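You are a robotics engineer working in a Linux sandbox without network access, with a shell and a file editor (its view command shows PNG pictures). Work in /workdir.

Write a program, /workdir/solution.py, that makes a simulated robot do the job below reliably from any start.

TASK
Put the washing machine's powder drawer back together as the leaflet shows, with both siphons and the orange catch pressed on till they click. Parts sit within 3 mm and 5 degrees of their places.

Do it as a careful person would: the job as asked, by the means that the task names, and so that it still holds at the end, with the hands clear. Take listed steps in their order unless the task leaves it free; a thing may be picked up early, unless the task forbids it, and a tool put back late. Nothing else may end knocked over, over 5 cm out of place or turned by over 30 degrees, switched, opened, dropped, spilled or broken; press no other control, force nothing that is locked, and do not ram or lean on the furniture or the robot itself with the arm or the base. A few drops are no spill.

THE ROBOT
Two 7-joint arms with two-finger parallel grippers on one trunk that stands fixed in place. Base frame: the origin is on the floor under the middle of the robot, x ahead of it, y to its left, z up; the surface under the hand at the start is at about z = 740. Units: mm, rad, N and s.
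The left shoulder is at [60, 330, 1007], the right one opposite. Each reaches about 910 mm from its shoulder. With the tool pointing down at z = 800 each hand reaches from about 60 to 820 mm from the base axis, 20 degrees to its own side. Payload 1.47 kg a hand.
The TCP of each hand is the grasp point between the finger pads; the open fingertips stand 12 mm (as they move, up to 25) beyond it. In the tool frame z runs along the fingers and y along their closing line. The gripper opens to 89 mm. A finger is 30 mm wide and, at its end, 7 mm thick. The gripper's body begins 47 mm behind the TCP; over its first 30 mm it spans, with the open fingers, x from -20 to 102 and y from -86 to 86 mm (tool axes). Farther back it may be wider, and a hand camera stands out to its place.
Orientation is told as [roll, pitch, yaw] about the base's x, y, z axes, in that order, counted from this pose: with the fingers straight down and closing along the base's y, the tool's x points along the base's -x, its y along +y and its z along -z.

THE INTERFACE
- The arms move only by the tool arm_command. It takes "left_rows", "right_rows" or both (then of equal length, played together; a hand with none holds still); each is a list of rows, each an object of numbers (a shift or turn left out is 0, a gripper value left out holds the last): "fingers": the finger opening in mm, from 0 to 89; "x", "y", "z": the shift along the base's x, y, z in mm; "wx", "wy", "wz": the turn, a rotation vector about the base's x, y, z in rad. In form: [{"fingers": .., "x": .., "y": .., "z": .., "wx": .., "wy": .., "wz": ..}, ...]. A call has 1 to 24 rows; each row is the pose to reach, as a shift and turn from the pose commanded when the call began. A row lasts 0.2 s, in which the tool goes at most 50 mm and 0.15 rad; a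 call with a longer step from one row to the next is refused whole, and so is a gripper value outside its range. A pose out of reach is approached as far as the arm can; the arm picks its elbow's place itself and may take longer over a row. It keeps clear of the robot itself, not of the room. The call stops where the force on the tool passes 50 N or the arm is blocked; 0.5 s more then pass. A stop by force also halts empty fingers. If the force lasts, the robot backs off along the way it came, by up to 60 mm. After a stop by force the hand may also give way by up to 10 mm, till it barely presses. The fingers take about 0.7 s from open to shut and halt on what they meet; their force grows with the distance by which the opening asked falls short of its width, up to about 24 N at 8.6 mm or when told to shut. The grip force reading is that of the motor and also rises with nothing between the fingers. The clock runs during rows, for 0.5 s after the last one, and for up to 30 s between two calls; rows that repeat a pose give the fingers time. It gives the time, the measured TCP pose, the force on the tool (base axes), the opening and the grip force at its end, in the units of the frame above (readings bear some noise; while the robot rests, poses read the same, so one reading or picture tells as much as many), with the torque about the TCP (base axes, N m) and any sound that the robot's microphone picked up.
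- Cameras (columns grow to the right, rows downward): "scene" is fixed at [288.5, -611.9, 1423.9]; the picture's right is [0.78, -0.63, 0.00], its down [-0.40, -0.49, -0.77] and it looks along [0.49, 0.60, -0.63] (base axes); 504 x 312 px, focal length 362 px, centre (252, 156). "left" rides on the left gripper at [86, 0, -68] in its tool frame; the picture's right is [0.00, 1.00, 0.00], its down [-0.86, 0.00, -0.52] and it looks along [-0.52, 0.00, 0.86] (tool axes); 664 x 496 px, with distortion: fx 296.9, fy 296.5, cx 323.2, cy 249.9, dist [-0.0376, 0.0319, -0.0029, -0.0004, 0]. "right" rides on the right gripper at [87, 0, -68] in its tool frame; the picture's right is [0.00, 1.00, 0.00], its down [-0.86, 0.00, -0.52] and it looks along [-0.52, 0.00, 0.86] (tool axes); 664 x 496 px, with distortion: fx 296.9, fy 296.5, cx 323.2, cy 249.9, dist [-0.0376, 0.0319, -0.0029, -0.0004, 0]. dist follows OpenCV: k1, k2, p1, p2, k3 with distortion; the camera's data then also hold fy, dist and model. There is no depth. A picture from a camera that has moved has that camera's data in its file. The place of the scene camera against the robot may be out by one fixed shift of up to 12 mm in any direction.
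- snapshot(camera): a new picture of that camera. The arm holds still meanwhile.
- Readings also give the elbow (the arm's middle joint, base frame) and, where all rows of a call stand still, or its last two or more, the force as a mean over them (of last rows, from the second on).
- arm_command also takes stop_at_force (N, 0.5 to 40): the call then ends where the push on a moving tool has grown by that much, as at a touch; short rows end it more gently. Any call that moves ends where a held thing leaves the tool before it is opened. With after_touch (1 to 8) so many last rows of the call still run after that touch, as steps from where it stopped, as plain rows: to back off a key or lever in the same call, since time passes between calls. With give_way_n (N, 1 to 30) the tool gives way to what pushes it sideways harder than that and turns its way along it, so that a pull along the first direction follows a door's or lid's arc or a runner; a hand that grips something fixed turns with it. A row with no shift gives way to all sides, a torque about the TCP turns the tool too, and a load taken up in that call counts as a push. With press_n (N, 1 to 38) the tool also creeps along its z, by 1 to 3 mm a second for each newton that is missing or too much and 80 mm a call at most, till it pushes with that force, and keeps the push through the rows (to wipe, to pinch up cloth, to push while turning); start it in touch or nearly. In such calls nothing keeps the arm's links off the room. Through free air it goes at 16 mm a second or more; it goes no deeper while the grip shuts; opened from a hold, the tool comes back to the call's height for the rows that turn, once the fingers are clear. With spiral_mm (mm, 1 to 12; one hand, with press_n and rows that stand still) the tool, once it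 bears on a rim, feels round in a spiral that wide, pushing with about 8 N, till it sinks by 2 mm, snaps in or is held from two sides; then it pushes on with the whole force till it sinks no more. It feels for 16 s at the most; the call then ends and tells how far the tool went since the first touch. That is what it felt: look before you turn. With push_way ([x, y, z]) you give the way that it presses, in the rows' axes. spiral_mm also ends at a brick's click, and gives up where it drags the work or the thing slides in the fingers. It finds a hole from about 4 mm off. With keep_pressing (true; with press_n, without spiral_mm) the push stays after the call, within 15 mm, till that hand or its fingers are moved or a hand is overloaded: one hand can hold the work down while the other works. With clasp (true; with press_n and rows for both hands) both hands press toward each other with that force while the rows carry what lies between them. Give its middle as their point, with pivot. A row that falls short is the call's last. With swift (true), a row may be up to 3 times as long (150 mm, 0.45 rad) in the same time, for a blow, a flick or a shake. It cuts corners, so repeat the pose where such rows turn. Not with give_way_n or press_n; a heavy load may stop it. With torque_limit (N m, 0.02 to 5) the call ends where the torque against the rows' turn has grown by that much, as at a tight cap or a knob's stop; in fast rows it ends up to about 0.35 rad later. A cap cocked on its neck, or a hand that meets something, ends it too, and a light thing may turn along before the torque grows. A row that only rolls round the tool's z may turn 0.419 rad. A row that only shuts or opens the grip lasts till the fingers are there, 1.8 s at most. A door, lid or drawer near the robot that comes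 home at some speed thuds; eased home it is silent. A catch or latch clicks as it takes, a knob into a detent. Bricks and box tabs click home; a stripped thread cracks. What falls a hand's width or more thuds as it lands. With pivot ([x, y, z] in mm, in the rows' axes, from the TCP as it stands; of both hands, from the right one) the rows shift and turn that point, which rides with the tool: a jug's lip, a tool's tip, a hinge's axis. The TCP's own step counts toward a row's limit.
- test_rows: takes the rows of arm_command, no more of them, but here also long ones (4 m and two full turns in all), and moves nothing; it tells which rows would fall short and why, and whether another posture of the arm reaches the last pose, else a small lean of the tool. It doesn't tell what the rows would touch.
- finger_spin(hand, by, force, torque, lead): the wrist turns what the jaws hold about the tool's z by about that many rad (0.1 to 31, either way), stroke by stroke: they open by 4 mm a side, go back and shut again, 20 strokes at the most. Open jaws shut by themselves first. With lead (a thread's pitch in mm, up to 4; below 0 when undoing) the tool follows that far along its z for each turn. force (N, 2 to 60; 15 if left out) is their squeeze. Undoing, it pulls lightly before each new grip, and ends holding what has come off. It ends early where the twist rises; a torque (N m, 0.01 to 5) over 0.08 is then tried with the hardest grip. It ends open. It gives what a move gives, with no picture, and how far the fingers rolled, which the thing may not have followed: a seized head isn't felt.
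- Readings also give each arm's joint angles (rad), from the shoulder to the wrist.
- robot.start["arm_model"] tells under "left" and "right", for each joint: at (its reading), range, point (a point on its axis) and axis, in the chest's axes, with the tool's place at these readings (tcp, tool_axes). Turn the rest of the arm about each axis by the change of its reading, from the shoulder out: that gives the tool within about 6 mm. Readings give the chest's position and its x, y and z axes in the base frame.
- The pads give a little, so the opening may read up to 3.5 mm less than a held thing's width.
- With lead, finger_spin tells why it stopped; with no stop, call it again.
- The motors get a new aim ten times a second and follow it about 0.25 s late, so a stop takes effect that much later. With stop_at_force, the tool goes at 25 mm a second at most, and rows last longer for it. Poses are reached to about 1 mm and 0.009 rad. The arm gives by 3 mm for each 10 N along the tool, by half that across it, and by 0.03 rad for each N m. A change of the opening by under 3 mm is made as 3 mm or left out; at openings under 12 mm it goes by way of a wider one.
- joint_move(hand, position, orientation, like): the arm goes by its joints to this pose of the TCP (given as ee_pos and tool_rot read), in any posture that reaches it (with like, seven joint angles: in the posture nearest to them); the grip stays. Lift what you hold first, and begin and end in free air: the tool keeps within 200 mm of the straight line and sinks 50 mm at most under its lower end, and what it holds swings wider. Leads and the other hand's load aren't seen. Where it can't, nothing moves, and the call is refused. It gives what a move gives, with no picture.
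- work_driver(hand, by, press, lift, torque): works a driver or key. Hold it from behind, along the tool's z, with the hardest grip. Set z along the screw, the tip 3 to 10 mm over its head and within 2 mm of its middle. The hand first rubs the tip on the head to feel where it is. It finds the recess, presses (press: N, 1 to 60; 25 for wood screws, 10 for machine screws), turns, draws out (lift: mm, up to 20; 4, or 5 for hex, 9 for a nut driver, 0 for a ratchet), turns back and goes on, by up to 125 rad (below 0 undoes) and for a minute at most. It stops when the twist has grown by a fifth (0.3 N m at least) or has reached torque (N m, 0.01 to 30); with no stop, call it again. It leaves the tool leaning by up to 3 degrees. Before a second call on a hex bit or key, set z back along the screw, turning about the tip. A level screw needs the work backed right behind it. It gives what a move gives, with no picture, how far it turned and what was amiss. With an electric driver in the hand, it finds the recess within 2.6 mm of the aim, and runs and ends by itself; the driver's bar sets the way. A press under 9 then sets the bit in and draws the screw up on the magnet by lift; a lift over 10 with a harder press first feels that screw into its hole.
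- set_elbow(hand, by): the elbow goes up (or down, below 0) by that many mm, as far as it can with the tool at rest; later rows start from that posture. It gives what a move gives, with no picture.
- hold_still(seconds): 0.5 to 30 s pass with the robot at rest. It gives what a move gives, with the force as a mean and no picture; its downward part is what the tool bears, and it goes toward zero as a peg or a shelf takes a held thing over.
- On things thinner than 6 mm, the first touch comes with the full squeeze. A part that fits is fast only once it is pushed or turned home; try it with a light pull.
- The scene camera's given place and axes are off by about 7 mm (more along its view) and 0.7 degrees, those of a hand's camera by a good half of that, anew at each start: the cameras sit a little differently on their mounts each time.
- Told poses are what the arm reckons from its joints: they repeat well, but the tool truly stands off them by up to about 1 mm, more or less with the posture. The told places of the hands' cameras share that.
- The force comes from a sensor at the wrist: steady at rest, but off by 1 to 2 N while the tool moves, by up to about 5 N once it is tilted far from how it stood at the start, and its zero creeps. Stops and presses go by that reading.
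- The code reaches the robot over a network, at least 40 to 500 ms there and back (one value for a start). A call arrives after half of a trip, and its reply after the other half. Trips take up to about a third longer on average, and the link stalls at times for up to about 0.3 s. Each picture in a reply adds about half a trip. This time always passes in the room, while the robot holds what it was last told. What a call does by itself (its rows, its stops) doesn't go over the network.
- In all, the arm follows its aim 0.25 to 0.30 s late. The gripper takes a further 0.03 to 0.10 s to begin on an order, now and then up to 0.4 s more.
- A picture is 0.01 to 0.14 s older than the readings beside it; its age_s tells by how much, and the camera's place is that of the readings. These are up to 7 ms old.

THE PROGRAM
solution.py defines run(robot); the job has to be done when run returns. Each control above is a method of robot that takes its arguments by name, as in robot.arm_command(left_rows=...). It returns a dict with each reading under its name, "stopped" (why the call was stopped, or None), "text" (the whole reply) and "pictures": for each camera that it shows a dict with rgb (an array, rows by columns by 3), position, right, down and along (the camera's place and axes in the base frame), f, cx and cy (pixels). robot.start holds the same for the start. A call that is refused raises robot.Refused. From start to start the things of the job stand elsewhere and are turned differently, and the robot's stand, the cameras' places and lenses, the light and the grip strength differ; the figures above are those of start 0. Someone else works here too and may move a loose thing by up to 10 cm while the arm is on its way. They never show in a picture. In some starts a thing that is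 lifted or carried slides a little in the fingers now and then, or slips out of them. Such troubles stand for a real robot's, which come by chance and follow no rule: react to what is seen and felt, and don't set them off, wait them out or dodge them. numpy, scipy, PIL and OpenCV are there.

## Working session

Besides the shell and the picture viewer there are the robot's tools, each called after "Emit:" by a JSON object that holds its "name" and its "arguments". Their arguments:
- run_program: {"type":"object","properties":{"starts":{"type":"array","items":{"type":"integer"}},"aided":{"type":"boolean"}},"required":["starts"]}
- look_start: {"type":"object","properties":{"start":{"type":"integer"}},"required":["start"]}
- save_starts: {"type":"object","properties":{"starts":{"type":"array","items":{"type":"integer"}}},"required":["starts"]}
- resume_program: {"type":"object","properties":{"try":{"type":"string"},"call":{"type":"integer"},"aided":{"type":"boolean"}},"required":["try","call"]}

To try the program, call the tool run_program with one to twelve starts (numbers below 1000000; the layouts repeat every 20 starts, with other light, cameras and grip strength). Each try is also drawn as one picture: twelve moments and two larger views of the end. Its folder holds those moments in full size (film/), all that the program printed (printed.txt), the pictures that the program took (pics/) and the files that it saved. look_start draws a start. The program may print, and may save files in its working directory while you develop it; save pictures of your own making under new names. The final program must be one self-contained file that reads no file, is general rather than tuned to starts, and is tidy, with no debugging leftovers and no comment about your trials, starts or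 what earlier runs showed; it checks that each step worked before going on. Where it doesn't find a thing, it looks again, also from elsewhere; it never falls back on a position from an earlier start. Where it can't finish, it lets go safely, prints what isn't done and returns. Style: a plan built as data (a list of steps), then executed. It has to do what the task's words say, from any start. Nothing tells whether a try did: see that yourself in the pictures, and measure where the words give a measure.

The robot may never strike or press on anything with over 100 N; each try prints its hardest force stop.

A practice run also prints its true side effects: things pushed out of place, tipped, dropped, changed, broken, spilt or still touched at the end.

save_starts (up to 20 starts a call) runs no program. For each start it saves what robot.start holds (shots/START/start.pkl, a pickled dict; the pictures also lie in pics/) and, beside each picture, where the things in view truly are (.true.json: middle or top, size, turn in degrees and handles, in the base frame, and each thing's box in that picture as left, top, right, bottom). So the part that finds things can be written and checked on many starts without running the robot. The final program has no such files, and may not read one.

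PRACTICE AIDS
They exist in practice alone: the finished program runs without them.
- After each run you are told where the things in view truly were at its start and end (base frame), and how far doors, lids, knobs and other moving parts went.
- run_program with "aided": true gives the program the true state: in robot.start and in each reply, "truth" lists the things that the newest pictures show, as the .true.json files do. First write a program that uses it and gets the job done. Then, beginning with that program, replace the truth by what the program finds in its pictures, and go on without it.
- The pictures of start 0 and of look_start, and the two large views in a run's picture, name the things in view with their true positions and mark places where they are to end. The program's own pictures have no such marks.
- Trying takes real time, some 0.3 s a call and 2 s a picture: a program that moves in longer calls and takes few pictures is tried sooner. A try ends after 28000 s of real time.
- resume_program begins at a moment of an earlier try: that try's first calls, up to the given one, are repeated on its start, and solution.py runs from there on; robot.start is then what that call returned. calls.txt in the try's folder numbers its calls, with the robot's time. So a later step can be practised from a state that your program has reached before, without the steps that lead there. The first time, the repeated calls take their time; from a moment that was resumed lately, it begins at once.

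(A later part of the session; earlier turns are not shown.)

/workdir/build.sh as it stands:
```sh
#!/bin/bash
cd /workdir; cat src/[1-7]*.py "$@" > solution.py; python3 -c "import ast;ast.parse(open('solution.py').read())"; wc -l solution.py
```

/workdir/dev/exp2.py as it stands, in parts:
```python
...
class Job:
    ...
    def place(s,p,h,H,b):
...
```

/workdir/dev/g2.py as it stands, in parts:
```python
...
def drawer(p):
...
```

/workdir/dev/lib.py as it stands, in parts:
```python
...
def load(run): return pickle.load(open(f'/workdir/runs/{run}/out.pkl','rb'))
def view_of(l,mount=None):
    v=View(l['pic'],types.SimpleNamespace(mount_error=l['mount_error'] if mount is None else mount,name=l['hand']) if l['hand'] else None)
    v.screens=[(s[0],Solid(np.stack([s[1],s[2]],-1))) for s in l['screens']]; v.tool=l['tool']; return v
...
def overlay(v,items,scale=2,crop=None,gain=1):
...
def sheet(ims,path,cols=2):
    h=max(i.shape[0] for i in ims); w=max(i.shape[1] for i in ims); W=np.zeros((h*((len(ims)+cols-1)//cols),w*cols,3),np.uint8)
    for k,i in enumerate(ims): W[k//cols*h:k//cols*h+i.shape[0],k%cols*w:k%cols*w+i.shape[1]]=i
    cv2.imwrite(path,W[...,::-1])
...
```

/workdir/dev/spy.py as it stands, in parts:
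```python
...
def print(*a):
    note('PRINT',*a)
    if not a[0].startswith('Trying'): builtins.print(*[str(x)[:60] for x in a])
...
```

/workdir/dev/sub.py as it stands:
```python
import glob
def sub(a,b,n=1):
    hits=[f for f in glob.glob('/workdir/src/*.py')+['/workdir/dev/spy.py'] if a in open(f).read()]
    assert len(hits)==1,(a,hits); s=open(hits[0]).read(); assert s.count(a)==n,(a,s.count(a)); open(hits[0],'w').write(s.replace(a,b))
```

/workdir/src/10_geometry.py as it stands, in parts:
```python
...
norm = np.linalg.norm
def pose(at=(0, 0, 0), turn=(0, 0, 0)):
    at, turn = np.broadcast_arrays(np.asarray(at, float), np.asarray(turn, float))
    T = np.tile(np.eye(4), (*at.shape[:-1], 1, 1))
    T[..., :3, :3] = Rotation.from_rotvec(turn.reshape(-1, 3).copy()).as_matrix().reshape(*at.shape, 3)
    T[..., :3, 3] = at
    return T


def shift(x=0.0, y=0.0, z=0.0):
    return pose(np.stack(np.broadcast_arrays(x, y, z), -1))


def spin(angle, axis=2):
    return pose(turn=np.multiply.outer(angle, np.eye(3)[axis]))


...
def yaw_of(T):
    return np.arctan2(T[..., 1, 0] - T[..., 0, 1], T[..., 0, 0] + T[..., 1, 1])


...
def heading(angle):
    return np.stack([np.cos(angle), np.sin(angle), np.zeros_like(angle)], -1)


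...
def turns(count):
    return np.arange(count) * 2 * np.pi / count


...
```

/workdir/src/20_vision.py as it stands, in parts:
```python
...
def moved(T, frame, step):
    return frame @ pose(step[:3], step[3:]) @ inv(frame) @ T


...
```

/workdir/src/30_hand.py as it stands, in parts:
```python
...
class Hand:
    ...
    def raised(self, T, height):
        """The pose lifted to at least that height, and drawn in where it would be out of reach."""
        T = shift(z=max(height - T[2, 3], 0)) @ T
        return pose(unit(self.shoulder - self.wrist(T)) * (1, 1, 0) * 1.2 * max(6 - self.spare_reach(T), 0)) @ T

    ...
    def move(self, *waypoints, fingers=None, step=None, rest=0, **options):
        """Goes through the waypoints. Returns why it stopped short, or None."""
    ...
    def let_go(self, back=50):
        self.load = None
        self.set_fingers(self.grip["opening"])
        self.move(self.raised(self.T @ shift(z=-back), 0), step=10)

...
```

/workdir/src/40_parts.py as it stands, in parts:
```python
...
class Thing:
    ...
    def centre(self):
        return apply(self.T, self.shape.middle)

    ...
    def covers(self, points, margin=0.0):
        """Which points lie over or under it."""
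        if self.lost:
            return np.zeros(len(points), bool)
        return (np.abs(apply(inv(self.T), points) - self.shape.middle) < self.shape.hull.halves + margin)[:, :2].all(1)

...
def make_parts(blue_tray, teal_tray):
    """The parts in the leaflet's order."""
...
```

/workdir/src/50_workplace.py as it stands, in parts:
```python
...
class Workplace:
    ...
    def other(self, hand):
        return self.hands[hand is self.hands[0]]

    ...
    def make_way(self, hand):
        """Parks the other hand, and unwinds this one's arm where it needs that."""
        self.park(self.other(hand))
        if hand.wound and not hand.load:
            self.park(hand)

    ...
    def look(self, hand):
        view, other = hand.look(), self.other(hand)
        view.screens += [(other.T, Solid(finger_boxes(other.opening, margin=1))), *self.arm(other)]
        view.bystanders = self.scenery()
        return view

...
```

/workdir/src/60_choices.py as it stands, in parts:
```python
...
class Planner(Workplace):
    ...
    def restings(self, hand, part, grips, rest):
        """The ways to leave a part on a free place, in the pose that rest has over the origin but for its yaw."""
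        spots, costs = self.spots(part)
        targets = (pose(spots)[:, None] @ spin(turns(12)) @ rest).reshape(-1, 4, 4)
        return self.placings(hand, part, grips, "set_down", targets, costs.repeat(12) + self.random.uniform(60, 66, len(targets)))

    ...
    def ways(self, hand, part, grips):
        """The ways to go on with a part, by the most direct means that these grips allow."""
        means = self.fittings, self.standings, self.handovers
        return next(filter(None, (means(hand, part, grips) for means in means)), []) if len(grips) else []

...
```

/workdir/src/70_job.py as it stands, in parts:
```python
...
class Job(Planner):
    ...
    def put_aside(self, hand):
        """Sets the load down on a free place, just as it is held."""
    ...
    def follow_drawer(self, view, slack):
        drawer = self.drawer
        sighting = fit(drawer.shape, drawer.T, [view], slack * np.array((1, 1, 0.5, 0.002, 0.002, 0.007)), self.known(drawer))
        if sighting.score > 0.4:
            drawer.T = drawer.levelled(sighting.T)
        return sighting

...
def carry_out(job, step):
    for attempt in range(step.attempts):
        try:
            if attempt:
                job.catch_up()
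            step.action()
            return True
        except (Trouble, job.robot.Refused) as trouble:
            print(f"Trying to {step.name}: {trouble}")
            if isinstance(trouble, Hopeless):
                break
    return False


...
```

Emit:
{"name": "run_program", "arguments": {"starts": [228,248,268,235,233,230], "aided": true}}

```text
start 228: the program ran to its end; ended at 1838 s after 765 calls; force stops 0; side effects: none; picture: runs/033_start228/film.png
truly, at the start (base frame, mm): powder drawer middle [736.0, -2.0, 769.0], turned 166.0 degrees; liquid gate middle [590.0, -390.0, 775.0], turned 90.0 degrees; lane divider middle [590.0, -320.0, 775.0], turned 90.0 degrees; dosing insert middle [706.0, 268.0, 776.0], turned 94.0 degrees; softener lid middle [600.0, 270.0, 756.0], turned 94.0 degrees; drawer front middle [643.0, 374.0, 780.0], turned 94.0 degrees; softener siphon middle [590.0, -250.0, 763.0], turned 90.0 degrees; bleach siphon middle [690.0, -380.0, 763.0], turned 90.0 degrees; release catch middle [727.0, -355.0, 751.0], turned 170.0 degrees; drawer leaflet middle [391.0, -11.0, 873.0], turned 92.0 degrees; blue parts tray middle [635.0, -320.0, 749.0], turned 90.0 degrees; yellow t-shirt middle [367.0, 406.0, 776.0], its own corners (two of the hem, then the upper outer ends) [[446.0, 410.0, 745.0], [374.0, 402.0, 745.0], [318.0, 504.0, 745.0], [422.0, 329.0, 745.0]], the middle of its top edge [283.0, 429.0, 749.0], 21% lying open
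truly, at the end (base frame, mm): powder drawer middle [625.0, -12.0, 769.0], turned 90.0 degrees; liquid gate middle [656.0, -46.0, 775.0], turned 90.0 degrees; lane divider middle [593.0, -21.0, 775.0], turned 90.0 degrees; dosing insert middle [657.0, 78.0, 776.0], turned 91.0 degrees; softener lid middle [594.0, 50.0, 795.0], turned 90.0 degrees; drawer front middle [625.0, 119.0, 778.0], turned 90.0 degrees; softener siphon middle [593.0, 24.0, 767.0], turned 72.0 degrees; bleach siphon middle [593.0, -76.0, 767.0], turned 103.0 degrees; release catch middle [625.0, -128.0, 797.0], turned -91.0 degrees; blue parts tray middle [635.0, -321.0, 749.0], turned 90.0 degrees; teal parts tray middle [647.0, 309.0, 746.0], turned 94.0 degrees; yellow t-shirt middle [367.0, 406.0, 776.0], its own corners (two of the hem, then the upper outer ends) [[446.0, 410.0, 745.0], [374.0, 402.0, 745.0], [318.0, 504.0, 745.0], [422.0, 329.0, 745.0]], the middle of its top edge [283.0, 429.0, 749.0], 21% lying open; small washing tub middle [370.0, 415.0, 785.0], turned 90.0 degrees
The drawer is back together.

start 248: the program ran to its end; ended at 1463 s after 565 calls; force stops 0; side effects: none; picture: runs/033_start248/film.png
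truly, at the start (base frame, mm): powder drawer middle [736.0, -2.0, 769.0], turned 166.0 degrees; liquid gate middle [590.0, -390.0, 775.0], turned 90.0 degrees; lane divider middle [590.0, -320.0, 775.0], turned 90.0 degrees; dosing insert middle [706.0, 268.0, 776.0], turned 94.0 degrees; softener lid middle [600.0, 270.0, 756.0], turned 94.0 degrees; drawer front middle [643.0, 374.0, 780.0], turned 94.0 degrees; softener siphon middle [590.0, -250.0, 763.0], turned 90.0 degrees; bleach siphon middle [690.0, -380.0, 763.0], turned 90.0 degrees; release catch middle [727.0, -355.0, 751.0], turned 170.0 degrees; linen cloth middle [382.0, -850.0, 880.0], its own corners [[197.0, -701.0, 880.0], [195.0, -984.0, 880.0], [558.0, -993.0, 880.0], [561.0, -710.0, 880.0]], 100% lying open; drawer leaflet middle [391.0, -11.0, 873.0], turned 92.0 degrees; ironing board middle [301.0, -850.0, 439.0], turned 0.0 degrees; yellow t-shirt middle [367.0, 406.0, 776.0], its own corners (two of the hem, then the upper outer ends) [[446.0, 410.0, 745.0], [374.0, 402.0, 745.0], [318.0, 504.0, 745.0], [422.0, 329.0, 745.0]], the middle of its top edge [283.0, 429.0, 749.0], 21% lying open
truly, at the end (base frame, mm): powder drawer middle [620.0, -7.0, 769.0], turned 90.0 degrees; liquid gate middle [651.0, -41.0, 775.0], turned 90.0 degrees; lane divider middle [588.0, -16.0, 775.0], turned 90.0 degrees; dosing insert middle [652.0, 83.0, 776.0], turned 90.0 degrees; softener lid middle [588.0, 56.0, 795.0], turned 90.0 degrees; drawer front middle [620.0, 124.0, 778.0], turned 90.0 degrees; bleach siphon middle [588.0, -71.0, 767.0], turned 105.0 degrees; release catch middle [620.0, -123.0, 797.0], turned -90.0 degrees; blue parts tray middle [635.0, -320.0, 749.0], turned 90.0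 degrees; teal parts tray middle [648.0, 309.0, 746.0], turned 94.0 degrees; yellow t-shirt middle [367.0, 406.0, 776.0], its own corners (two of the hem, then the upper outer ends) [[446.0, 410.0, 745.0], [374.0, 402.0, 745.0], [318.0, 504.0, 745.0], [422.0, 329.0, 745.0]], the middle of its top edge [283.0, 429.0, 749.0], 21% lying open; small washing tub middle [370.0, 415.0, 785.0], turned 90.0 degrees
The drawer is back together.

start 268: the program ran to its end; ended at 1645 s after 720 calls; force stops 0; side effects: none; picture: runs/033_start268/film.png
truly, at the start (base frame, mm): powder drawer middle [736.0, -2.0, 769.0], turned 166.0 degrees; liquid gate middle [590.0, -390.0, 775.0], turned 90.0 degrees; lane divider middle [590.0, -320.0, 775.0], turned 90.0 degrees; dosing insert middle [706.0, 268.0, 776.0], turned 94.0 degrees; softener lid middle [600.0, 270.0, 756.0], turned 94.0 degrees; drawer front middle [643.0, 374.0, 780.0], turned 94.0 degrees; softener siphon middle [590.0, -250.0, 763.0], turned 90.0 degrees; bleach siphon middle [690.0, -380.0, 763.0], turned 90.0 degrees; release catch middle [727.0, -355.0, 751.0], turned 170.0 degrees; drawer leaflet middle [391.0, -11.0, 873.0], turned 92.0 degrees; linen cloth middle [382.0, -850.0, 880.0], its own corners [[197.0, -701.0, 880.0], [195.0, -984.0, 880.0], [558.0, -993.0, 880.0], [561.0, -710.0, 880.0]], 100% lying open; ironing board middle [301.0, -850.0, 439.0], turned 0.0 degrees; teal parts tray middle [648.0, 309.0, 746.0], turned 94.0 degrees; yellow t-shirt middle [367.0, 406.0, 776.0], its own corners (two of the hem, then the upper outer ends) [[446.0, 410.0, 745.0], [374.0, 402.0, 745.0], [318.0, 504.0, 745.0], [422.0, 329.0, 745.0]], the middle of its top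 edge [283.0, 429.0, 749.0], 21% lying open; small washing tub middle [370.0, 415.0, 785.0], turned 90.0 degrees
truly, at the end (base frame, mm): powder drawer middle [630.0, -8.0, 769.0], turned 90.0 degrees; liquid gate middle [661.0, -42.0, 775.0], turned 90.0 degrees; lane divider middle [598.0, -17.0, 775.0], turned 90.0 degrees; dosing insert middle [663.0, 81.0, 776.0], turned 90.0 degrees; softener lid middle [599.0, 53.0, 795.0], turned 90.0 degrees; drawer front middle [631.0, 124.0, 778.0], turned 90.0 degrees; bleach siphon middle [598.0, -72.0, 767.0], turned 112.0 degrees; release catch middle [630.0, -124.0, 797.0], turned -90.0 degrees; blue parts tray middle [635.0, -320.0, 749.0], turned 90.0 degrees; teal parts tray middle [648.0, 309.0, 746.0], turned 94.0 degrees; yellow t-shirt middle [367.0, 406.0, 776.0], its own corners (two of the hem, then the upper outer ends) [[446.0, 410.0, 745.0], [374.0, 402.0, 745.0], [318.0, 504.0, 745.0], [422.0, 329.0, 745.0]], the middle of its top edge [283.0, 429.0, 749.0], 21% lying open; small washing tub middle [370.0, 415.0, 785.0], turned 90.0 degrees
The drawer is back together.

start 235: the program ran to its end; ended at 1509 s after 549 calls; force stops 0; side effects: none; picture: runs/033_start235/film.png
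truly, at the start (base frame, mm): powder drawer middle [568.0, -16.0, 769.0], turned 50.0 degrees; liquid gate middle [660.0, 340.0, 775.0], turned -90.0 degrees; lane divider middle [660.0, 270.0, 775.0], turned -90.0 degrees; dosing insert middle [564.0, -271.0, 776.0], turned -123.0 degrees; softener lid middle [647.0, -336.0, 756.0], turned -123.0 degrees; drawer front middle [551.0, -393.0, 780.0], turned -123.0 degrees; softener siphon middle [660.0, 200.0, 763.0], turned -90.0 degrees; bleach siphon middle [560.0, 330.0, 763.0], turned -90.0 degrees; release catch middle [538.0, 250.0, 751.0], turned 50.0 degrees; teal parts tray middle [586.0, -338.0, 746.0], turned -123.0 degrees; blue parts tray middle [615.0, 270.0, 749.0], turned -90.0 degrees
truly, at the end (base frame, mm): powder drawer middle [413.0, -33.0, 769.0], turned -90.0 degrees; liquid gate middle [382.0, 1.0, 775.0], turned -90.0 degrees; lane divider middle [445.0, -24.0, 775.0], turned -90.0 degrees; dosing insert middle [382.0, -122.0, 776.0], turned -90.0 degrees; softener lid middle [445.0, -96.0, 795.0], turned -90.0 degrees; drawer front middle [414.0, -164.0, 778.0], turned -90.0 degrees; softener siphon middle [445.0, -69.0, 767.0], turned -96.0 degrees; teal parts tray middle [586.0, -338.0, 746.0], turned -123.0 degrees; blue parts tray middle [615.0, 273.0, 749.0], turned -89.0 degrees; yellow t-shirt middle [883.0, -456.0, 776.0], its own corners (two of the hem, then the upper outer ends) [[804.0, -460.0, 745.0], [876.0, -452.0, 745.0], [932.0, -554.0, 745.0], [828.0, -379.0, 745.0]], the middle of its top edge [967.0, -479.0, 749.0], 21% lying open; small washing tub middle [880.0, -465.0, 785.0], turned -90.0 degrees
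The drawer is back together.

start 233: the program ran to its end; ended at 1404 s after 554 calls; force stops 0; side effects: none; picture: runs/033_start233/film.png
truly, at the start (base frame, mm): powder drawer middle [618.0, -173.0, 769.0], turned -69.0 degrees; liquid gate middle [700.0, 277.0, 775.0], turned -81.0 degrees; lane divider middle [710.0, 207.0, 775.0], turned -81.0 degrees; dosing insert middle [594.0, -419.0, 776.0], turned -91.0 degrees; softener lid middle [699.0, -431.0, 756.0], turned -91.0 degrees; drawer front middle [647.0, -530.0, 780.0], turned -91.0 degrees; softener siphon middle [721.0, 138.0, 763.0], turned -81.0 degrees; bleach siphon middle [603.0, 252.0, 763.0], turned -81.0 degrees; release catch middle [578.0, 172.0, 751.0], turned -133.0 degrees; blue parts tray middle [666.0, 201.0, 749.0], turned -81.0 degrees
truly, at the end (base frame, mm): powder drawer middle [551.0, -115.0, 769.0], turned -92.0 degrees; liquid gate middle [521.0, -81.0, 775.0], turned -92.0 degrees; lane divider middle [583.0, -107.0, 775.0], turned -92.0 degrees; dosing insert middle [517.0, -203.0, 776.0], turned -91.0 degrees; softener lid middle [581.0, -179.0, 795.0], turned 88.0 degrees; drawer front middle [548.0, -247.0, 778.0], turned -91.0 degrees; softener siphon middle [582.0, -152.0, 767.0], turned -112.0 degrees; bleach siphon middle [585.0, -52.0, 767.0], turned -61.0 degrees; release catch middle [554.0, 1.0, 797.0], turned -91.0 degrees; teal parts tray middle [649.0, -465.0, 746.0], turned -91.0 degrees; blue parts tray middle [666.0, 201.0, 749.0], turned -81.0 degrees; yellow t-shirt middle [933.0, -555.0, 776.0], its own corners (two of the hem, then the upper outer ends) [[854.0, -560.0, 745.0], [926.0, -552.0, 745.0], [983.0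, -654.0, 745.0], [878.0, -479.0, 745.0]], the middle of its top edge [1018.0, -578.0, 749.0], 21% lying open; small washing tub middle [930.0, -565.0, 785.0], turned -90.0 degrees
The drawer is back together.

start 230: the program ran to its end; ended at 1625 s after 676 calls; force stops 0; side effects: none; picture: runs/033_start230/film.png
truly, at the start (base frame, mm): powder drawer middle [648.0, -152.0, 769.0], turned 107.0 degrees; liquid gate middle [710.0, 231.0, 775.0], turned -94.0 degrees; lane divider middle [705.0, 161.0, 775.0], turned -94.0 degrees; dosing insert middle [594.0, -407.0, 776.0], turned -91.0 degrees; softener lid middle [698.0, -419.0, 756.0], turned -91.0 degrees; drawer front middle [646.0, -518.0, 780.0], turned -91.0 degrees; softener siphon middle [701.0, 91.0, 763.0], turned -94.0 degrees; bleach siphon middle [610.0, 228.0, 763.0], turned -94.0 degrees; release catch middle [580.0, 124.0, 751.0], turned 138.0 degrees; blue parts tray middle [660.0, 164.0, 749.0], turned -94.0 degrees
truly, at the end (base frame, mm): powder drawer middle [546.0, -120.0, 769.0], turned -90.0 degrees; liquid gate middle [514.0, -86.0, 775.0], turned -90.0 degrees; lane divider middle [578.0, -111.0, 775.0], turned -89.0 degrees; dosing insert middle [515.0, -210.0, 776.0], turned -90.0 degrees; softener lid middle [578.0, -183.0, 795.0], turned 90.0 degrees; drawer front middle [547.0, -251.0, 778.0], turned -89.0 degrees; softener siphon middle [578.0, -156.0, 767.0], turned 66.0 degrees; bleach siphon middle [577.0, -56.0, 767.0], turned -101.0 degrees; release catch middle [545.0, -4.0, 797.0], turned 92.0 degrees; teal parts tray middle [648.0, -453.0, 746.0], turned -91.0 degrees; blue parts tray middle [660.0, 163.0, 749.0], turned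 -92.0 degrees; yellow t-shirt middle [933.0, -555.0, 776.0], its own corners (two of the hem, then the upper outer ends) [[854.0, -560.0, 745.0], [926.0, -552.0, 745.0], [983.0, -654.0, 745.0], [878.0, -479.0, 745.0]], the middle of its top edge [1018.0, -578.0, 749.0], 21% lying open; small washing tub middle [930.0, -565.0, 785.0], turned -90.0 degrees
The drawer is back together.
```

```bash
cd /workdir; for s in 228 248 268 235 233 230; do echo "== $s"; grep -E 'DROP|PRINT|FINAL|END|free\(|drag\(|stage\(|hand_over\(|put_aside|Error|stopped' runs/033_start$s/log.txt | grep -v 'left the tool' | sed 's/^ *//; s/Trying to //; s/(.*<.*//' | cut -c1-200 | uniq -c | sed 's/^ *1 //' | tr '\n' ';' ; echo; done
```

```text
== 228
stage() #18;DROP lane divider row 4;PRINT fit the lane divider: the lane divider slipped out of the right hand;hand_over;DROP liquid gate row 7;PRINT fit the liquid gate: the liquid gate slipped out of the right hand;hand_over;DROP softener siphon row 9;PRINT fit the softener siphon: the softener siphon slipped out of the right hand;hand_over;DROP bleach siphon row 9;PRINT fit the bleach siphon: the bleach siphon slipped out of the right hand;DROP dosing insert row 11;PRINT fit the dosing insert: the dosing insert slipped out of the left hand;DROP softener lid row 6;PRINT fit the softener lid: the softener lid slipped out of the left hand;DROP release catch row 14;PRINT fit the release catch: the release catch slipped out of the right hand;DROP drawer front row 0;PRINT fit the drawer front: the drawer front slipped out of the left hand;     10 hand_over;put_aside(left) #552 [0.1 0.9 0.1];     10 hand_over;put_aside(left) #571 [-0.3  0.8 -0. ];     10 hand_over;put_aside(left) #589 [-0.3  0.8 -0.1];     10 hand_over;put_aside(left) #607 [-0.3  0.8 -0.2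];     10 hand_over;put_aside(left) #625 [-0.3  0.8 -0.2];     10 hand_over;put_aside(left) #643 [-0.3  0.8 -0.1];     10 hand_over;put_aside(left) #661 [-0.3  0.8 -0.1];     10 hand_over;put_aside(left) #679 [-0.3  0.8 -0.1];     10 hand_over;put_aside(left) #697 [-0.3  0.8 -0.1];hand_over;PRINT The drawer is back together.;FINAL ivider:[0 0 0]t0 d gate:[0 1 0]t0 siphon:[0 0 0]t0 siphon:[0 0 0]t0 insert:[0 0 0]t0 er lid:[-1 -1  1]t0  catch:[0 0 0]t0  front:[-1  0  0]t0;END t 1837.8 cpu 294.048719738 pics 199;
== 248
stage() #18;DROP lane divider row 0;PRINT fit the lane divider: the lane divider slipped out of the right hand;hand_over;DROP liquid gate row 9;PRINT fit the liquid gate: the liquid gate slipped out of the right hand;hand_over;DROP softener siphon row 5;PRINT fit the softener siphon: the softener siphon slipped out of the right hand;DROP dosing insert row 16;PRINT fit the dosing insert: the dosing insert slipped out of the left hand;DROP softener lid row 5;PRINT fit the softener lid: the softener lid slipped out of the left hand;DROP release catch row 1;PRINT fit the release catch: the release catch slipped out of the right hand;hand_over;DROP drawer front row 7;PRINT fit the drawer front: the drawer front slipped out of the left hand;PRINT The drawer is back together.;FINAL ivider:[0 0 0]t0 d gate:[0 1 0]t0 siphon:[0 0 0]t0 siphon:[0 0 0]t0 insert:[0 0 0]t0 er lid:[0 0 1]t0  catch:[0 0 0]t0  front:[-1  0  0]t0;END t 1462.6 cpu 203.979489935 pics 154;
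== 268
stage() #18;DROP lane divider row 12;PRINT fit the lane divider: the lane divider slipped out of the right hand;hand_over;DROP liquid gate row 16;PRINT fit the liquid gate: the liquid gate slipped out of the right hand;hand_over;PRINT fit the liquid gate: the liquid gate has moved;hand_over;PRINT fit the liquid gate: the liquid gate has moved;hand_over;PRINT fit the liquid gate: the drawer has been moved;stage() #227;DROP softener siphon row 9;PRINT fit the softener siphon: the softener siphon slipped out of the right hand;hand_over;DROP bleach siphon row 12;PRINT fit the bleach siphon: the bleach siphon slipped out of the right hand;DROP dosing insert row 9;PRINT fit the dosing insert: the dosing insert slipped out of the left hand;DROP softener lid row 6;PRINT fit the softener lid: the softener lid slipped out of the left hand;DROP release catch row 14;PRINT fit the release catch: the release catch slipped out of the right hand;hand_over;DROP drawer front row 18;PRINT fit the drawer front: the drawer front slipped out of the left hand;put_aside(left) #628 [ 0.2  0.6 -0.1];put_aside(left) #647 [-0.2  0.7 -0.2];hand_over;PRINT The drawer is back together.;FINAL ivider:[0 0 0]t0 d gate:[0 1 0]t0 siphon:[ 0 -1  0]t0 siphon:[0 0 0]t0 insert:[-1 -1  0]t0 er lid:[-2 -1  1]t0  catch:[0 0 0]t0  front:[ 0 -1  0]t0;END t 1644.7 cpu 250.658212695 pics 187;
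== 235
stage() #18;DROP lane divider row 4;PRINT fit the lane divider: the lane divider slipped out of the left hand;DROP liquid gate row 7;PRINT fit the liquid gate: the liquid gate slipped out of the left hand;hand_over;DROP softener siphon row 6;PRINT fit the softener siphon: the softener siphon slipped out of the left hand;DROP bleach siphon row 6;PRINT fit the bleach siphon: the bleach siphon slipped out of the left hand;DROP dosing insert row 4;PRINT fit the dosing insert: the dosing insert slipped out of the right hand;hand_over;DROP softener lid row 4;PRINT fit the softener lid: the softener lid slipped out of the right hand;DROP drawer front row 10;PRINT fit the drawer front: the drawer front slipped out of the right hand;!! 531 stopped in row 3 (right hand): it sank and bears again, or is held from two sides; the commanded pose is now the measured one;PRINT The drawer is back together.;FINAL ivider:[0 0 0]t0 d gate:[0 1 0]t0 siphon:[0 0 0]t0 siphon:[0 0 0]t0 insert:[-1  1  0]t0 er lid:[0 0 1]t0  catch:[-1  1  0]t0  front:[-1  1  0]t1;END t 1507.9 cpu 199.353436407 pics 152;
== 233
stage() #18;DROP lane divider row 11;PRINT fit the lane divider: the lane divider slipped out of the left hand;DROP liquid gate row 4;      2 PRINT fit the liquid gate: the liquid gate slipped out of the left hand;DROP softener siphon row 11;PRINT fit the softener siphon: the softener siphon slipped out of the left hand;DROP bleach siphon row 11;PRINT fit the bleach siphon: the bleach siphon slipped out of the left hand;DROP dosing insert row 6;PRINT fit the dosing insert: the dosing insert slipped out of the right hand;!! 391 stopped in row 3 (right hand): it sank and bears again, or is held from two sides; the commanded pose is now the measured one;DROP release catch row 8;PRINT fit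 the release catch: the release catch slipped out of the left hand;hand_over;!! 535 stopped in row 3 (right hand): it sank and bears again, or is held from two sides; the commanded pose is now the measured one;PRINT The drawer is back together.;FINAL ivider:[0 0 0]t0 d gate:[1 1 0]t0 siphon:[0 1 0]t0 siphon:[0 0 0]t0 insert:[-1  1  0]t0 er lid:[0 0 1]t0  catch:[ 0 -1  0]t0  front:[0 2 1]t1;END t 1403.3 cpu 203.068486021 pics 156;
== 230
stage() #18;PRINT bring the drawer within reach: the powder drawer has moved;stage() #39;DROP lane divider row 4;PRINT fit the lane divider: the lane divider slipped out of the left hand;PRINT fit the liquid gate: the liquid gate slipped out of the left hand;hand_over;DROP softener siphon row 4;PRINT fit the softener siphon: the softener siphon slipped out of the left hand;DROP bleach siphon row 7;PRINT fit the bleach siphon: the bleach siphon slipped out of the left hand;DROP dosing insert row 12;PRINT fit the dosing insert: the dosing insert slipped out of the right hand;DROP softener lid row 7;PRINT fit the softener lid: the softener lid slipped out of the right hand;DROP drawer front row 5;PRINT fit the drawer front: the drawer front slipped out of the right hand;hand_over;PRINT fit the drawer front: the drawer front slipped out of the right hand;hand_over;PRINT fit the drawer front: the drawer front slipped out of the left hand;hand_over;PRINT fit the drawer front: the drawer front slipped out of the right hand;hand_over;PRINT The drawer is back together.;FINAL ivider:[0 0 0]t0 d gate:[0 0 0]t0 siphon:[0 0 0]t0 siphon:[ 0 -1  0]t0 insert:[0 1 0]t0 er lid:[0 0 1]t0  catch:[ 0 -1  0]t0  front:[-1  1  0]t0;END t 1625.1 cpu 255.02502697 pics 184;
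```

```bash
cd /workdir && awk '/DROP drawer front/{w=1} w' runs/033_start228/log.txt | grep -v -E 'accept (powder|blue tray|teal tray)' | cut -c1-230 | head -42; echo ...; awk '/put_aside\(left\) #697/{w=1} w' runs/033_start228/log.txt | cut -c1-230 | head -14
```

```text
    DROP drawer front row 0
PRINT Trying to fit the drawer front: the drawer front slipped out of the left hand
install(drawer front) #532
  accept drawer front 0.66/1497 [692 240 757] lean 90 yaw 92 | err [-1  2 -1] 90 4
  examine(drawer front) #539
    accept drawer front 0.60/1512 [693 240 757] lean 90 yaw 92 | err [ 0  2 -1] 90 4
  take(left, drawer front, grip(w72/88 tip[  5. -36.  36.] z[1. 0. 0.] c40)) #546 [-0.1  0.6  0.4]
  hand_over(left, drawer front, <hand_over 250 grip(w72/88 tip[  5. -36.  36.] z[1. 0. 0.] c40) at [ 362. -382.  882.] next grip(w12/28 tip[ 4. 72. 58.] z[ 0. -0. -1.] c33)>) #552 [0.1 0.9 0.1]
    NO ROUTE left [ 348.5 -419.6  916.2] [-42.5 -18.   43.4]
  hand_over(left, drawer front, <hand_over 253 grip(w72/88 tip[  5. -36.  36.] z[1. 0. 0.] c40) at [ 362. -382.  882.] next grip(w12/28 tip[ 4. 63. 61.] z[ 0. -0. -1.] c36)>) #552 [0.1 0.9 0.1]
    NO ROUTE left [ 348.5 -419.6  916.2] [-42.5 -18.   43.4]
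  hand_over(left, drawer front, <hand_over 254 grip(w72/88 tip[  5. -36.  36.] z[1. 0. 0.] c40) at [ 362. -382.  882.] next grip(w12/28 tip[ 4. 81. 58.] z[ 0. -0. -1.] c37)>) #552 [0.1 0.9 0.1]
    NO ROUTE left [ 348.5 -419.6  916.2] [-42.5 -18.   43.4]
  hand_over(left, drawer front, <hand_over 256 grip(w72/88 tip[  5. -36.  36.] z[1. 0. 0.] c40) at [ 362. -382.  882.] next grip(w12/28 tip[ 4. 72. 54.] z[ 0. -0. -1.] c31)>) #552 [0.1 0.9 0.1]
    NO ROUTE left [ 348.5 -419.6  916.2] [-42.5 -18.   43.4]
  hand_over(left, drawer front, <hand_over 258 grip(w72/88 tip[  5. -36.  36.] z[1. 0. 0.] c40) at [ 362. -382.  882.] next grip(w12/28 tip[ 4. 54. 58.] z[ 0. -0. -1.] c30)>) #552 [0.1 0.9 0.1]
    NO ROUTE left [ 348.5 -419.6  916.2] [-42.5 -18.   43.4]
  hand_over(left, drawer front, <hand_over 260 grip(w72/88 tip[  5. -36.  36.] z[1. 0. 0.] c40) at [ 362. -382.  882.] next grip(w12/28 tip[ 4. 81. 58.] z[ 0. -0. -1.] c37)>) #552 [0.1 0.9 0.1]
    NO ROUTE left [ 348.5 -419.6  916.2] [-42.5 -18.   43.4]
  hand_over(left, drawer front, <hand_over 260 grip(w72/88 tip[  5. -36.  36.] z[1. 0. 0.] c40) at [ 362. -382.  882.] next grip(w12/28 tip[ 4. 54. 61.] z[ 0. -0. -1.] c33)>) #552 [0.1 0.9 0.1]
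    NO ROUTE left [ 348.5 -419.6  916.2] [-42.5 -18.   43.4]
  hand_over(left, drawer front, <hand_over 263 grip(w72/88 tip[  5. -36.  36.] z[1. 0. 0.] c40) at [ 362. -382.  882.] next grip(w12/28 tip[ 4. 54. 64.] z[ 0. -0. -1.] c37)>) #552 [0.1 0.9 0.1]
    NO ROUTE left [ 348.5 -419.6  916.2] [-42.5 -18.   43.4]
  hand_over(left, drawer front, <hand_over 266 grip(w72/88 tip[  5. -36.  36.] z[1. 0. 0.] c40) at [ 362. -382.  882.] next grip(w12/28 tip[ 4. 45. 61.] z[ 0. -0. -1.] c32)>) #552 [0.1 0.9 0.1]
    NO ROUTE left [ 348.5 -419.6  916.2] [-42.5 -18.   43.4]
  hand_over(left, drawer front, <hand_over 268 grip(w72/88 tip[  5. -36.  36.] z[1. 0. 0.] c40) at [ 362. -382.  882.] next grip(w12/28 tip[ 4. 45. 64.] z[ 0. -0. -1.] c36)>) #552 [0.1 0.9 0.1]
    NO ROUTE left [ 348.5 -419.6  916.2] [-42.5 -18.   43.4]
  put_aside(left) #552 [0.1 0.9 0.1]
    set_down(left, drawer front, <set_down 180 grip(w72/88 tip[  5. -36.  36.] z[1. 0. 0.] c40) at [621. 524. 750.]>) #552 [0.1 0.9 0.1]
  examine(drawer front) #557
    accept drawer front 0.57/1448 [620 561 751] lean 90 yaw 91 | err [0 2 1] 90 91
  take(left, drawer front, grip(w72/88 tip[  8. -36.  36.] z[1. 0. 0.] c35)) #565 [-0.4  0.5  0.1]
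  hand_over(left, drawer front, <hand_over 262 grip(w72/88 tip[  8. -36.  36.] z[1. 0. 0.] c35) at [ 362. -382.  882.] next grip(w12/28 tip[ 4. 72. 58.] z[ 0. -0. -1.] c33)>) #571 [-0.3  0.8 -0. ]
    NO ROUTE left [ 349.8 -420.8  914.4] [-42.5 -18.   43.4]
  hand_over(left, drawer front, <hand_over 265 grip(w72/88 tip[  8. -36.  36.] z[1. 0. 0.] c35) at [ 362. -382.  882.] next grip(w12/28 tip[ 4. 63. 61.] z[ 0. -0. -1.] c36)>) #571 [-0.3  0.8 -0. ]
    NO ROUTE left [ 349.8 -420.8  914.4] [-42.5 -18.   43.4]
  hand_over(left, drawer front, <hand_over 267 grip(w72/88 tip[  8. -36.  36.] z[1. 0. 0.] c35) at [ 362. -382.  882.] next grip(w12/28 tip[ 4. 81. 58.] z[ 0. -0. -1.] c37)>) #571 [-0.3  0.8 -0. ]
    NO ROUTE left [ 349.8 -420.8  914.4] [-42.5 -18.   43.4]
  hand_over(left, drawer front, <hand_over 269 grip(w72/88 tip[  8. -36.  36.] z[1. 0. 0.] c35) at [ 362. -382.  882.] next grip(w12/28 tip[ 4. 72. 54.] z[ 0. -0. -1.] c31)>) #571 [-0.3  0.8 -0. ]
    NO ROUTE left [ 349.8 -420.8  914.4] [-42.5 -18.   43.4]
  hand_over(left, drawer front, <hand_over 270 grip(w72/88 tip[  8. -36.  36.] z[1. 0. 0.] c35) at [ 362. -382.  882.] next grip(w12/28 tip[ 4. 54. 58.] z[ 0. -0. -1.] c30)>) #571 [-0.3  0.8 -0. ]
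    NO ROUTE left [ 349.8 -420.8  914.4] [-42.5 -18.   43.4]
...
  put_aside(left) #697 [-0.3  0.8 -0.1]
    set_down(left, drawer front, <set_down 161 grip(w72/88 tip[  8. -36.  36.] z[1. 0. 0.] c35) at [652. 544. 750.]>) #697 [-0.3  0.8 -0.1]
  examine(drawer front) #701
    accept drawer front 0.55/1517 [620 561 751] lean 90 yaw 154 | err [0 2 1] 90 -104
  take(left, drawer front, grip(w72/88 tip[  5. -18.  36.] z[1. 0. 0.] c47)) #709 [-0.3  0.5  0.1]
  hand_over(left, drawer front, <hand_over 253 grip(w72/88 tip[  5. -18.  36.] z[1. 0. 0.] c47) at [626.  15. 925.] next grip(w12/28 tip[ 4. 72. 58.] z[ 0. -0. -1.] c33)>) #715 [-0.6  0.7  0.2]
    regauge True ['0.71/556'] 0.73/557 [-0.3  1.1  2.9] [-0.2 -0.6  0.5]
    take(right, drawer front, grip(w12/28 tip[ 4. 72. 58.] z[ 0. -0. -1.] c33)) #722 [0.3 0.3 0.1]
  insert(right, drawer front, <insert 52 grip(w12/28 tip[ 4. 72. 58.] z[ 0. -0. -1.] c33) at [625. 121. 742.]>) #732 [-0.1  0.7  0.4]
    drawer by left 0.74/609 [1.9 0.2 0.3] [ 0.1 -0.1 -0. ]
    drawer by right 0.67/1152 [-3.9  1.8 -0.7] [ 0.2 -0.1 -0.9]
    regauge True ['0.66/416'] 0.76/419 [-0.2  0.4 -0.6] [ 1.7 -0.3  0.1]
    drawer by right 0.64/959 [-0.1 -0.1 -0.1] [ 0.1 -0.1  0.1]
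    lower True [-0.5 -0.3  1.2] [-0.1  0.2 -0.1]
```

```bash
cd /workdir && awk '/DROP liquid gate/{w=1} /DROP softener siphon/{w=0} w' runs/033_start268/log.txt | grep -v -E 'accept (blue tray|teal tray)' | cut -c1-200 | head -50
```

```text
    DROP liquid gate row 16
PRINT Trying to fit the liquid gate: the liquid gate slipped out of the right hand
install(liquid gate) #151
  accept liquid gate 0.83/656 [648 -47 784] lean 79 yaw -89 | err [0 0 0] 79 90
  examine(liquid gate) #158
    accept liquid gate 0.85/646 [648 -47 784] lean 79 yaw -89 | err [0 0 0] 79 90
  in_place False [-0.3  2.4  8.9] [   1.   113.8 -138.2]
  take(left, liquid gate, grip(w4/20 tip[  0. -16.  17.] z[0. 1. 0.] c35)) #166 [ 0.3  0.1 -0.5]
  hand_over(left, liquid gate, <hand_over 215 grip(w4/20 tip[  0. -16.  17.] z[0. 1. 0.] c35) at [610.   7. 878.] next grip(w4/20 tip[ 0. -0. 44.] z[ 0. -0. -1.] c16)>) #172 [ 0.8  0.8 -0.3]
    regauge True ['0.54/309'] 0.54/311 [-1.5  0.2 -0.7] [-0.1  0.   0. ]
    take(right, liquid gate, grip(w4/20 tip[ 0. -0. 44.] z[ 0. -0. -1.] c16)) #178 [0.4 0.3 0. ]
PRINT Trying to fit the liquid gate: the liquid gate has moved
install(liquid gate) #181
  hand_over(left, liquid gate, <hand_over 216 grip(w4/20 tip[ -0. -15.  18.] z[-0.  1. -0.] c35) at [610.   7. 878.] next grip(w4/20 tip[ 0.  0. 48.] z[ 0. -0. -1.] c18)>) #184 [0.  0.3 0.4]
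    regauge True ['0.51/291'] 0.52/320 [0.2 0.1 0.1] [-0.1  0.   0.1]
    take(right, liquid gate, grip(w4/20 tip[ 0.  0. 48.] z[ 0. -0. -1.] c18)) #190 [0.3 0.3 0.1]
PRINT Trying to fit the liquid gate: the liquid gate has moved
install(liquid gate) #193
  hand_over(left, liquid gate, <hand_over 216 grip(w4/20 tip[ -0. -15.  18.] z[-0.  1. -0.] c35) at [610.   7. 878.] next grip(w4/20 tip[ 0.  0. 48.] z[ 0. -0. -1.] c18)>) #196 [0.  0.3 0.4]
    regauge True ['0.57/292'] 0.60/292 [0.3 0.1 0.3] [-0.1  0.   0.1]
    take(right, liquid gate, grip(w4/20 tip[ 0.  0. 48.] z[ 0. -0. -1.] c18)) #202 [0.2 0.3 0.2]
  insert(right, liquid gate, <insert 22 grip(w4/20 tip[ 0.  0. 48.] z[ 0. -0. -1.] c18) at [650. -47. 744.]>) #212 [-0.   0.8  0.4]
    drawer by left 0.21/1112 [ 2.2 -5.5  0.1] [ 0.1 -0.3  0.4]
PRINT Trying to fit the liquid gate: the drawer has been moved
survey() #217
  !! unfold left [0.1 0.2 0.2 1.6 0.4 1.1 2.1] [ 0.5 -0.3 -0.1  2.  -0.2  1.1  0.4]
  accept powder drawer 0.68/2787 [640 -28 773] lean 0 yaw 20 | err [ 0 -1  4] 0 21
stage() #227
  berth [620.  -15.8 740. ] [ 0.  0. 90.]
  take(left, powder drawer, grip(w2/36 tip[90. 64. 33.] z[ 0.  0. -1.] c48)) #229 [ 0.6 -0.3 -0.2]
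install(liquid gate) #237
  insert(right, liquid gate, <insert 22 grip(w4/20 tip[ 0.  0. 48.] z[ 0. -0. -1.] c18) at [653. -46. 744.]>) #239 [-0.3  0.1  0.1]
    drawer by left 0.72/1119 [-0.8 -0.4  0.3] [-0.2  0.  -0.4]
    drawer by right 0.77/833 [ 0.3  1.4 -0.4] [-0.1  0.   0.3]
    regauge True ['0.83/308'] 0.83/308 [-0.7  0.2 -2.4] [ 0.  -0.   0.1]
    drawer by right 0.73/779 [0.5 0.1 0.6] [-0.2  0.   0.1]
    lower True [ 0.7 -0.6 -0.1] [ -0.5   0.2 179.8]
  examine(liquid gate) #254
    accept liquid gate 0.80/339 [653 -45 775] lean 0 yaw 90 | err [0 0 0] 0 90
  in_place True [ 0.4 -0.5 -0.2] [ 0. -0.  0.]
install(softener siphon) #260
  examine(softener siphon) #260
    accept softener siphon 0.76/277 [ 590 -250  763] lean 0 yaw 41 | err [0 0 0] 0 90
  take(right, softener siphon, grip(w21/37 tip[-0.  0. 21.] z[ 0. -0. -1.] c17)) #264 [-0.4  0.4  0.6]
  insert(right, softener siphon, <insert 22 grip(w21/37 tip[-0.  0. 21.] z[ 0. -0. -1.] c17) at [589.  25. 748.]>) #270 [-0.1  0.4  0.3]
```

```bash
cd /workdir/dev && cat > chk.py <<'EOF'
from lib import *
L=load('033_start268'); P=make_parts(None,None)[1]
idx=[k for k,l in enumerate(L) if 155<l['call']<=218]
for k in idx:
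    l=L[k]; t={x['name']:x for x in l['truth'] or []}
    d=t.get('powder drawer'); g=t.get('liquid gate')
    print(k,l['call'],l['hand'],l['tag'][-36:],d and (d['centre'],d['yaw'],d['tilt']),g and (g['centre'],g['tilt']))
sel=[k for k in idx if L[k]['call'] in range(160,182)][-6:]
sheet([overlay(view_of(L[k]),[(P.shape,L[k]['things']['liquid gate'],(255,0,0),[])],scale=1) for k in sel],'/tmp/chk.png',3); print([L[k]['call'] for k in sel])
EOF
python3 chk.py
```

```text
45 156 right rry_out install locate look_at _look ([618.0, -13.0, 769.0], 90.0, 0) ([648.0, -47.0, 784.0], 79)
46 158 right rry_out install locate look_at _look ([618.0, -13.0, 769.0], 90.0, 0) ([648.0, -47.0, 784.0], 79)
47 160 right e examine look_closely look_at _look ([618.0, -13.0, 769.0], 90.0, 0) ([648.0, -47.0, 784.0], 79)
48 162 right e examine look_closely look_at _look ([618.0, -13.0, 769.0], 90.0, 0) ([648.0, -47.0, 784.0], 79)
49 165 right e examine look_closely look_at _look ([618.0, -13.0, 769.0], 90.0, 0) ([648.0, -47.0, 784.0], 79)
50 168 left carry_out install pick_up take _look ([618.0, -13.0, 769.0], 90.0, 0) ([648.0, -47.0, 784.0], 79)
51 176 right hand_over look_closely look_at _look ([644.0, 14.0, 869.0], 20.0, 34) ([618.0, -12.0, 900.0], 45)
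52 178 right hand_over look_closely look_at _look ([644.0, 14.0, 868.0], 20.0, 34) ([618.0, -12.0, 900.0], 45)
53 181 right install deliver hand_over take _look ([644.0, 13.0, 868.0], 20.0, 34) ([618.0, -12.0, 900.0], 45)
54 188 right hand_over look_closely look_at _look ([645.0, 11.0, 867.0], 20.0, 33) ([618.0, -13.0, 900.0], 45)
55 190 right hand_over look_closely look_at _look ([645.0, 11.0, 867.0], 20.0, 33) ([618.0, -13.0, 900.0], 45)
56 193 right install deliver hand_over take _look ([645.0, 11.0, 866.0], 20.0, 33) ([618.0, -13.0, 900.0], 45)
57 200 right hand_over look_closely look_at _look ([645.0, 10.0, 865.0], 20.0, 33) ([618.0, -13.0, 900.0], 45)
58 202 right hand_over look_closely look_at _look ([645.0, 10.0, 865.0], 20.0, 33) ([618.0, -13.0, 900.0], 45)
59 205 right install deliver hand_over take _look ([640.0, -28.0, 770.0], 20.0, 0) ([619.0, -13.0, 902.0], 45)
60 217 left t install deliver insert gauge _look ([640.0, -27.0, 769.0], 21.0, 0) ([649.0, -47.0, 846.0], 0)
[162, 165, 168, 176, 178, 181]
```

View /tmp/chk.png

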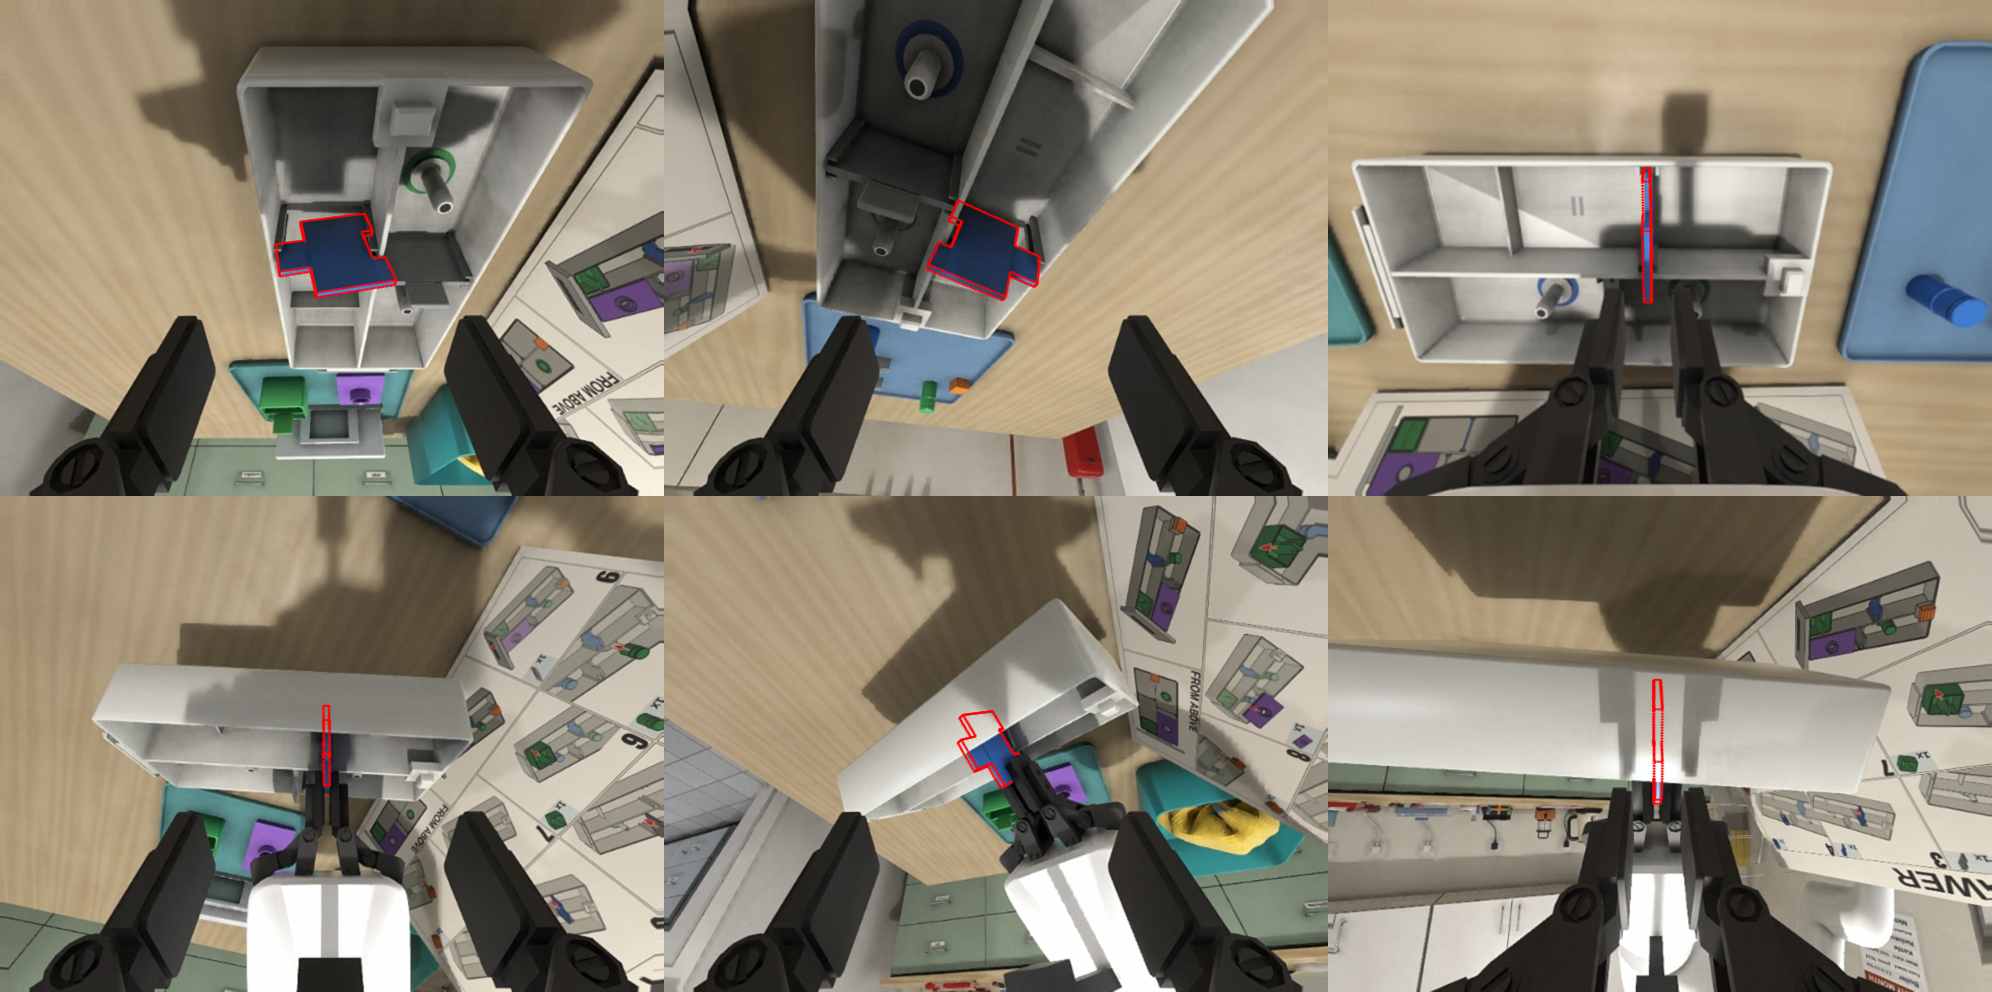

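```bash
cd /workdir/dev && python3 - <<'EOF'
from sub import sub
sub('''                if hand.move(hand.raised(hand.T, hand.T[2, 3] + 25), step=4, stop_at_force=12):
                    hand.let_go()
''','''                if not self.lift(hand, part):
                    hand.let_go()
''')
sub('''    def free(self, part):
''','''    def lift(self, hand, part):
        """Lifts a part; where the drawer comes along, rocks the part loose first. Returns whether it came free."""
        start, in_drawer = hand.T, self.drawer.covers([part.centre], 10)[0]
        pivot = pose(part.centre) @ spin(yaw_of(self.drawer.T))
        for rocking in (0.15, 0.3, None):
            if hand.move(hand.raised(start, start[2, 3] + 25), step=4, rest=1, stop_at_force=12):
                return False
            if not in_drawer or self.follow_drawer(self.look(hand), 2).score > 0.4:
                return True
            hand.move(start, step=2, stop_at_force=5)
            for turn in rocking * heading(turns(4)[[0, 2, 1, 3]]) if rocking else ():
                hand.move(moved(start, pivot, (0, 0, 6, *turn)), step=2, stop_at_force=10)
        return False

    def free(self, part):
''')
sub('''        for way in self.ways(hand, part, np.array([hand.grip]))[:40:4]:
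            self.make_way(hand)
            if getattr(self, way.action)(hand, part, way):
                return
        self.put_aside(hand)
''','''        for way in varied(self.ways(hand, part, np.array([hand.grip]))):
            self.make_way(hand)
            if getattr(self, way.action)(hand, part, way):
                return
        part.failures.append(hand.grip)
        self.put_aside(hand)
''')
sub('''        for way in self.restings(hand, part, np.array([hand.grip]), shift(*-part.centre[:2], -lowest) @ part.T)[:40:4]:
''','''        for way in varied(self.restings(hand, part, np.array([hand.grip]), shift(*-part.centre[:2], -lowest) @ part.T)):
''')
sub('''class Planner(Workplace):
''','''def varied(ways):
    """A dozen of the best ways, with no more than three to much the same place."""
    chosen = []
    for way in ways[::2]:
        if len(chosen) < 12 and sum(norm((way.target - other.target)[:3, 3]) < 70 for other in chosen) < 3:
            chosen.append(way)
    return chosen


class Planner(Workplace):
''')
sub("inspect free drag'","inspect free drag lift'")
EOF
cd .. && ./build.sh dev/spy.py; sed -n '148,160p' runs/033_start268/calls.txt | tr '\n' ';'
```

```text
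2037 solution.py
148 345.1 s arm_command;149 349.5 s arm_command;150 353.9 s arm_command;151 354.8 s arm_command;152 359.2 s arm_command;153 359.3 s snapshot;154 363.1 s arm_command;155 366.7 s arm_command;156 366.7 s snapshot;157 370.5 s arm_command;158 370.6 s snapshot;159 376.9 s arm_command;160 376.9 s snapshot;
```

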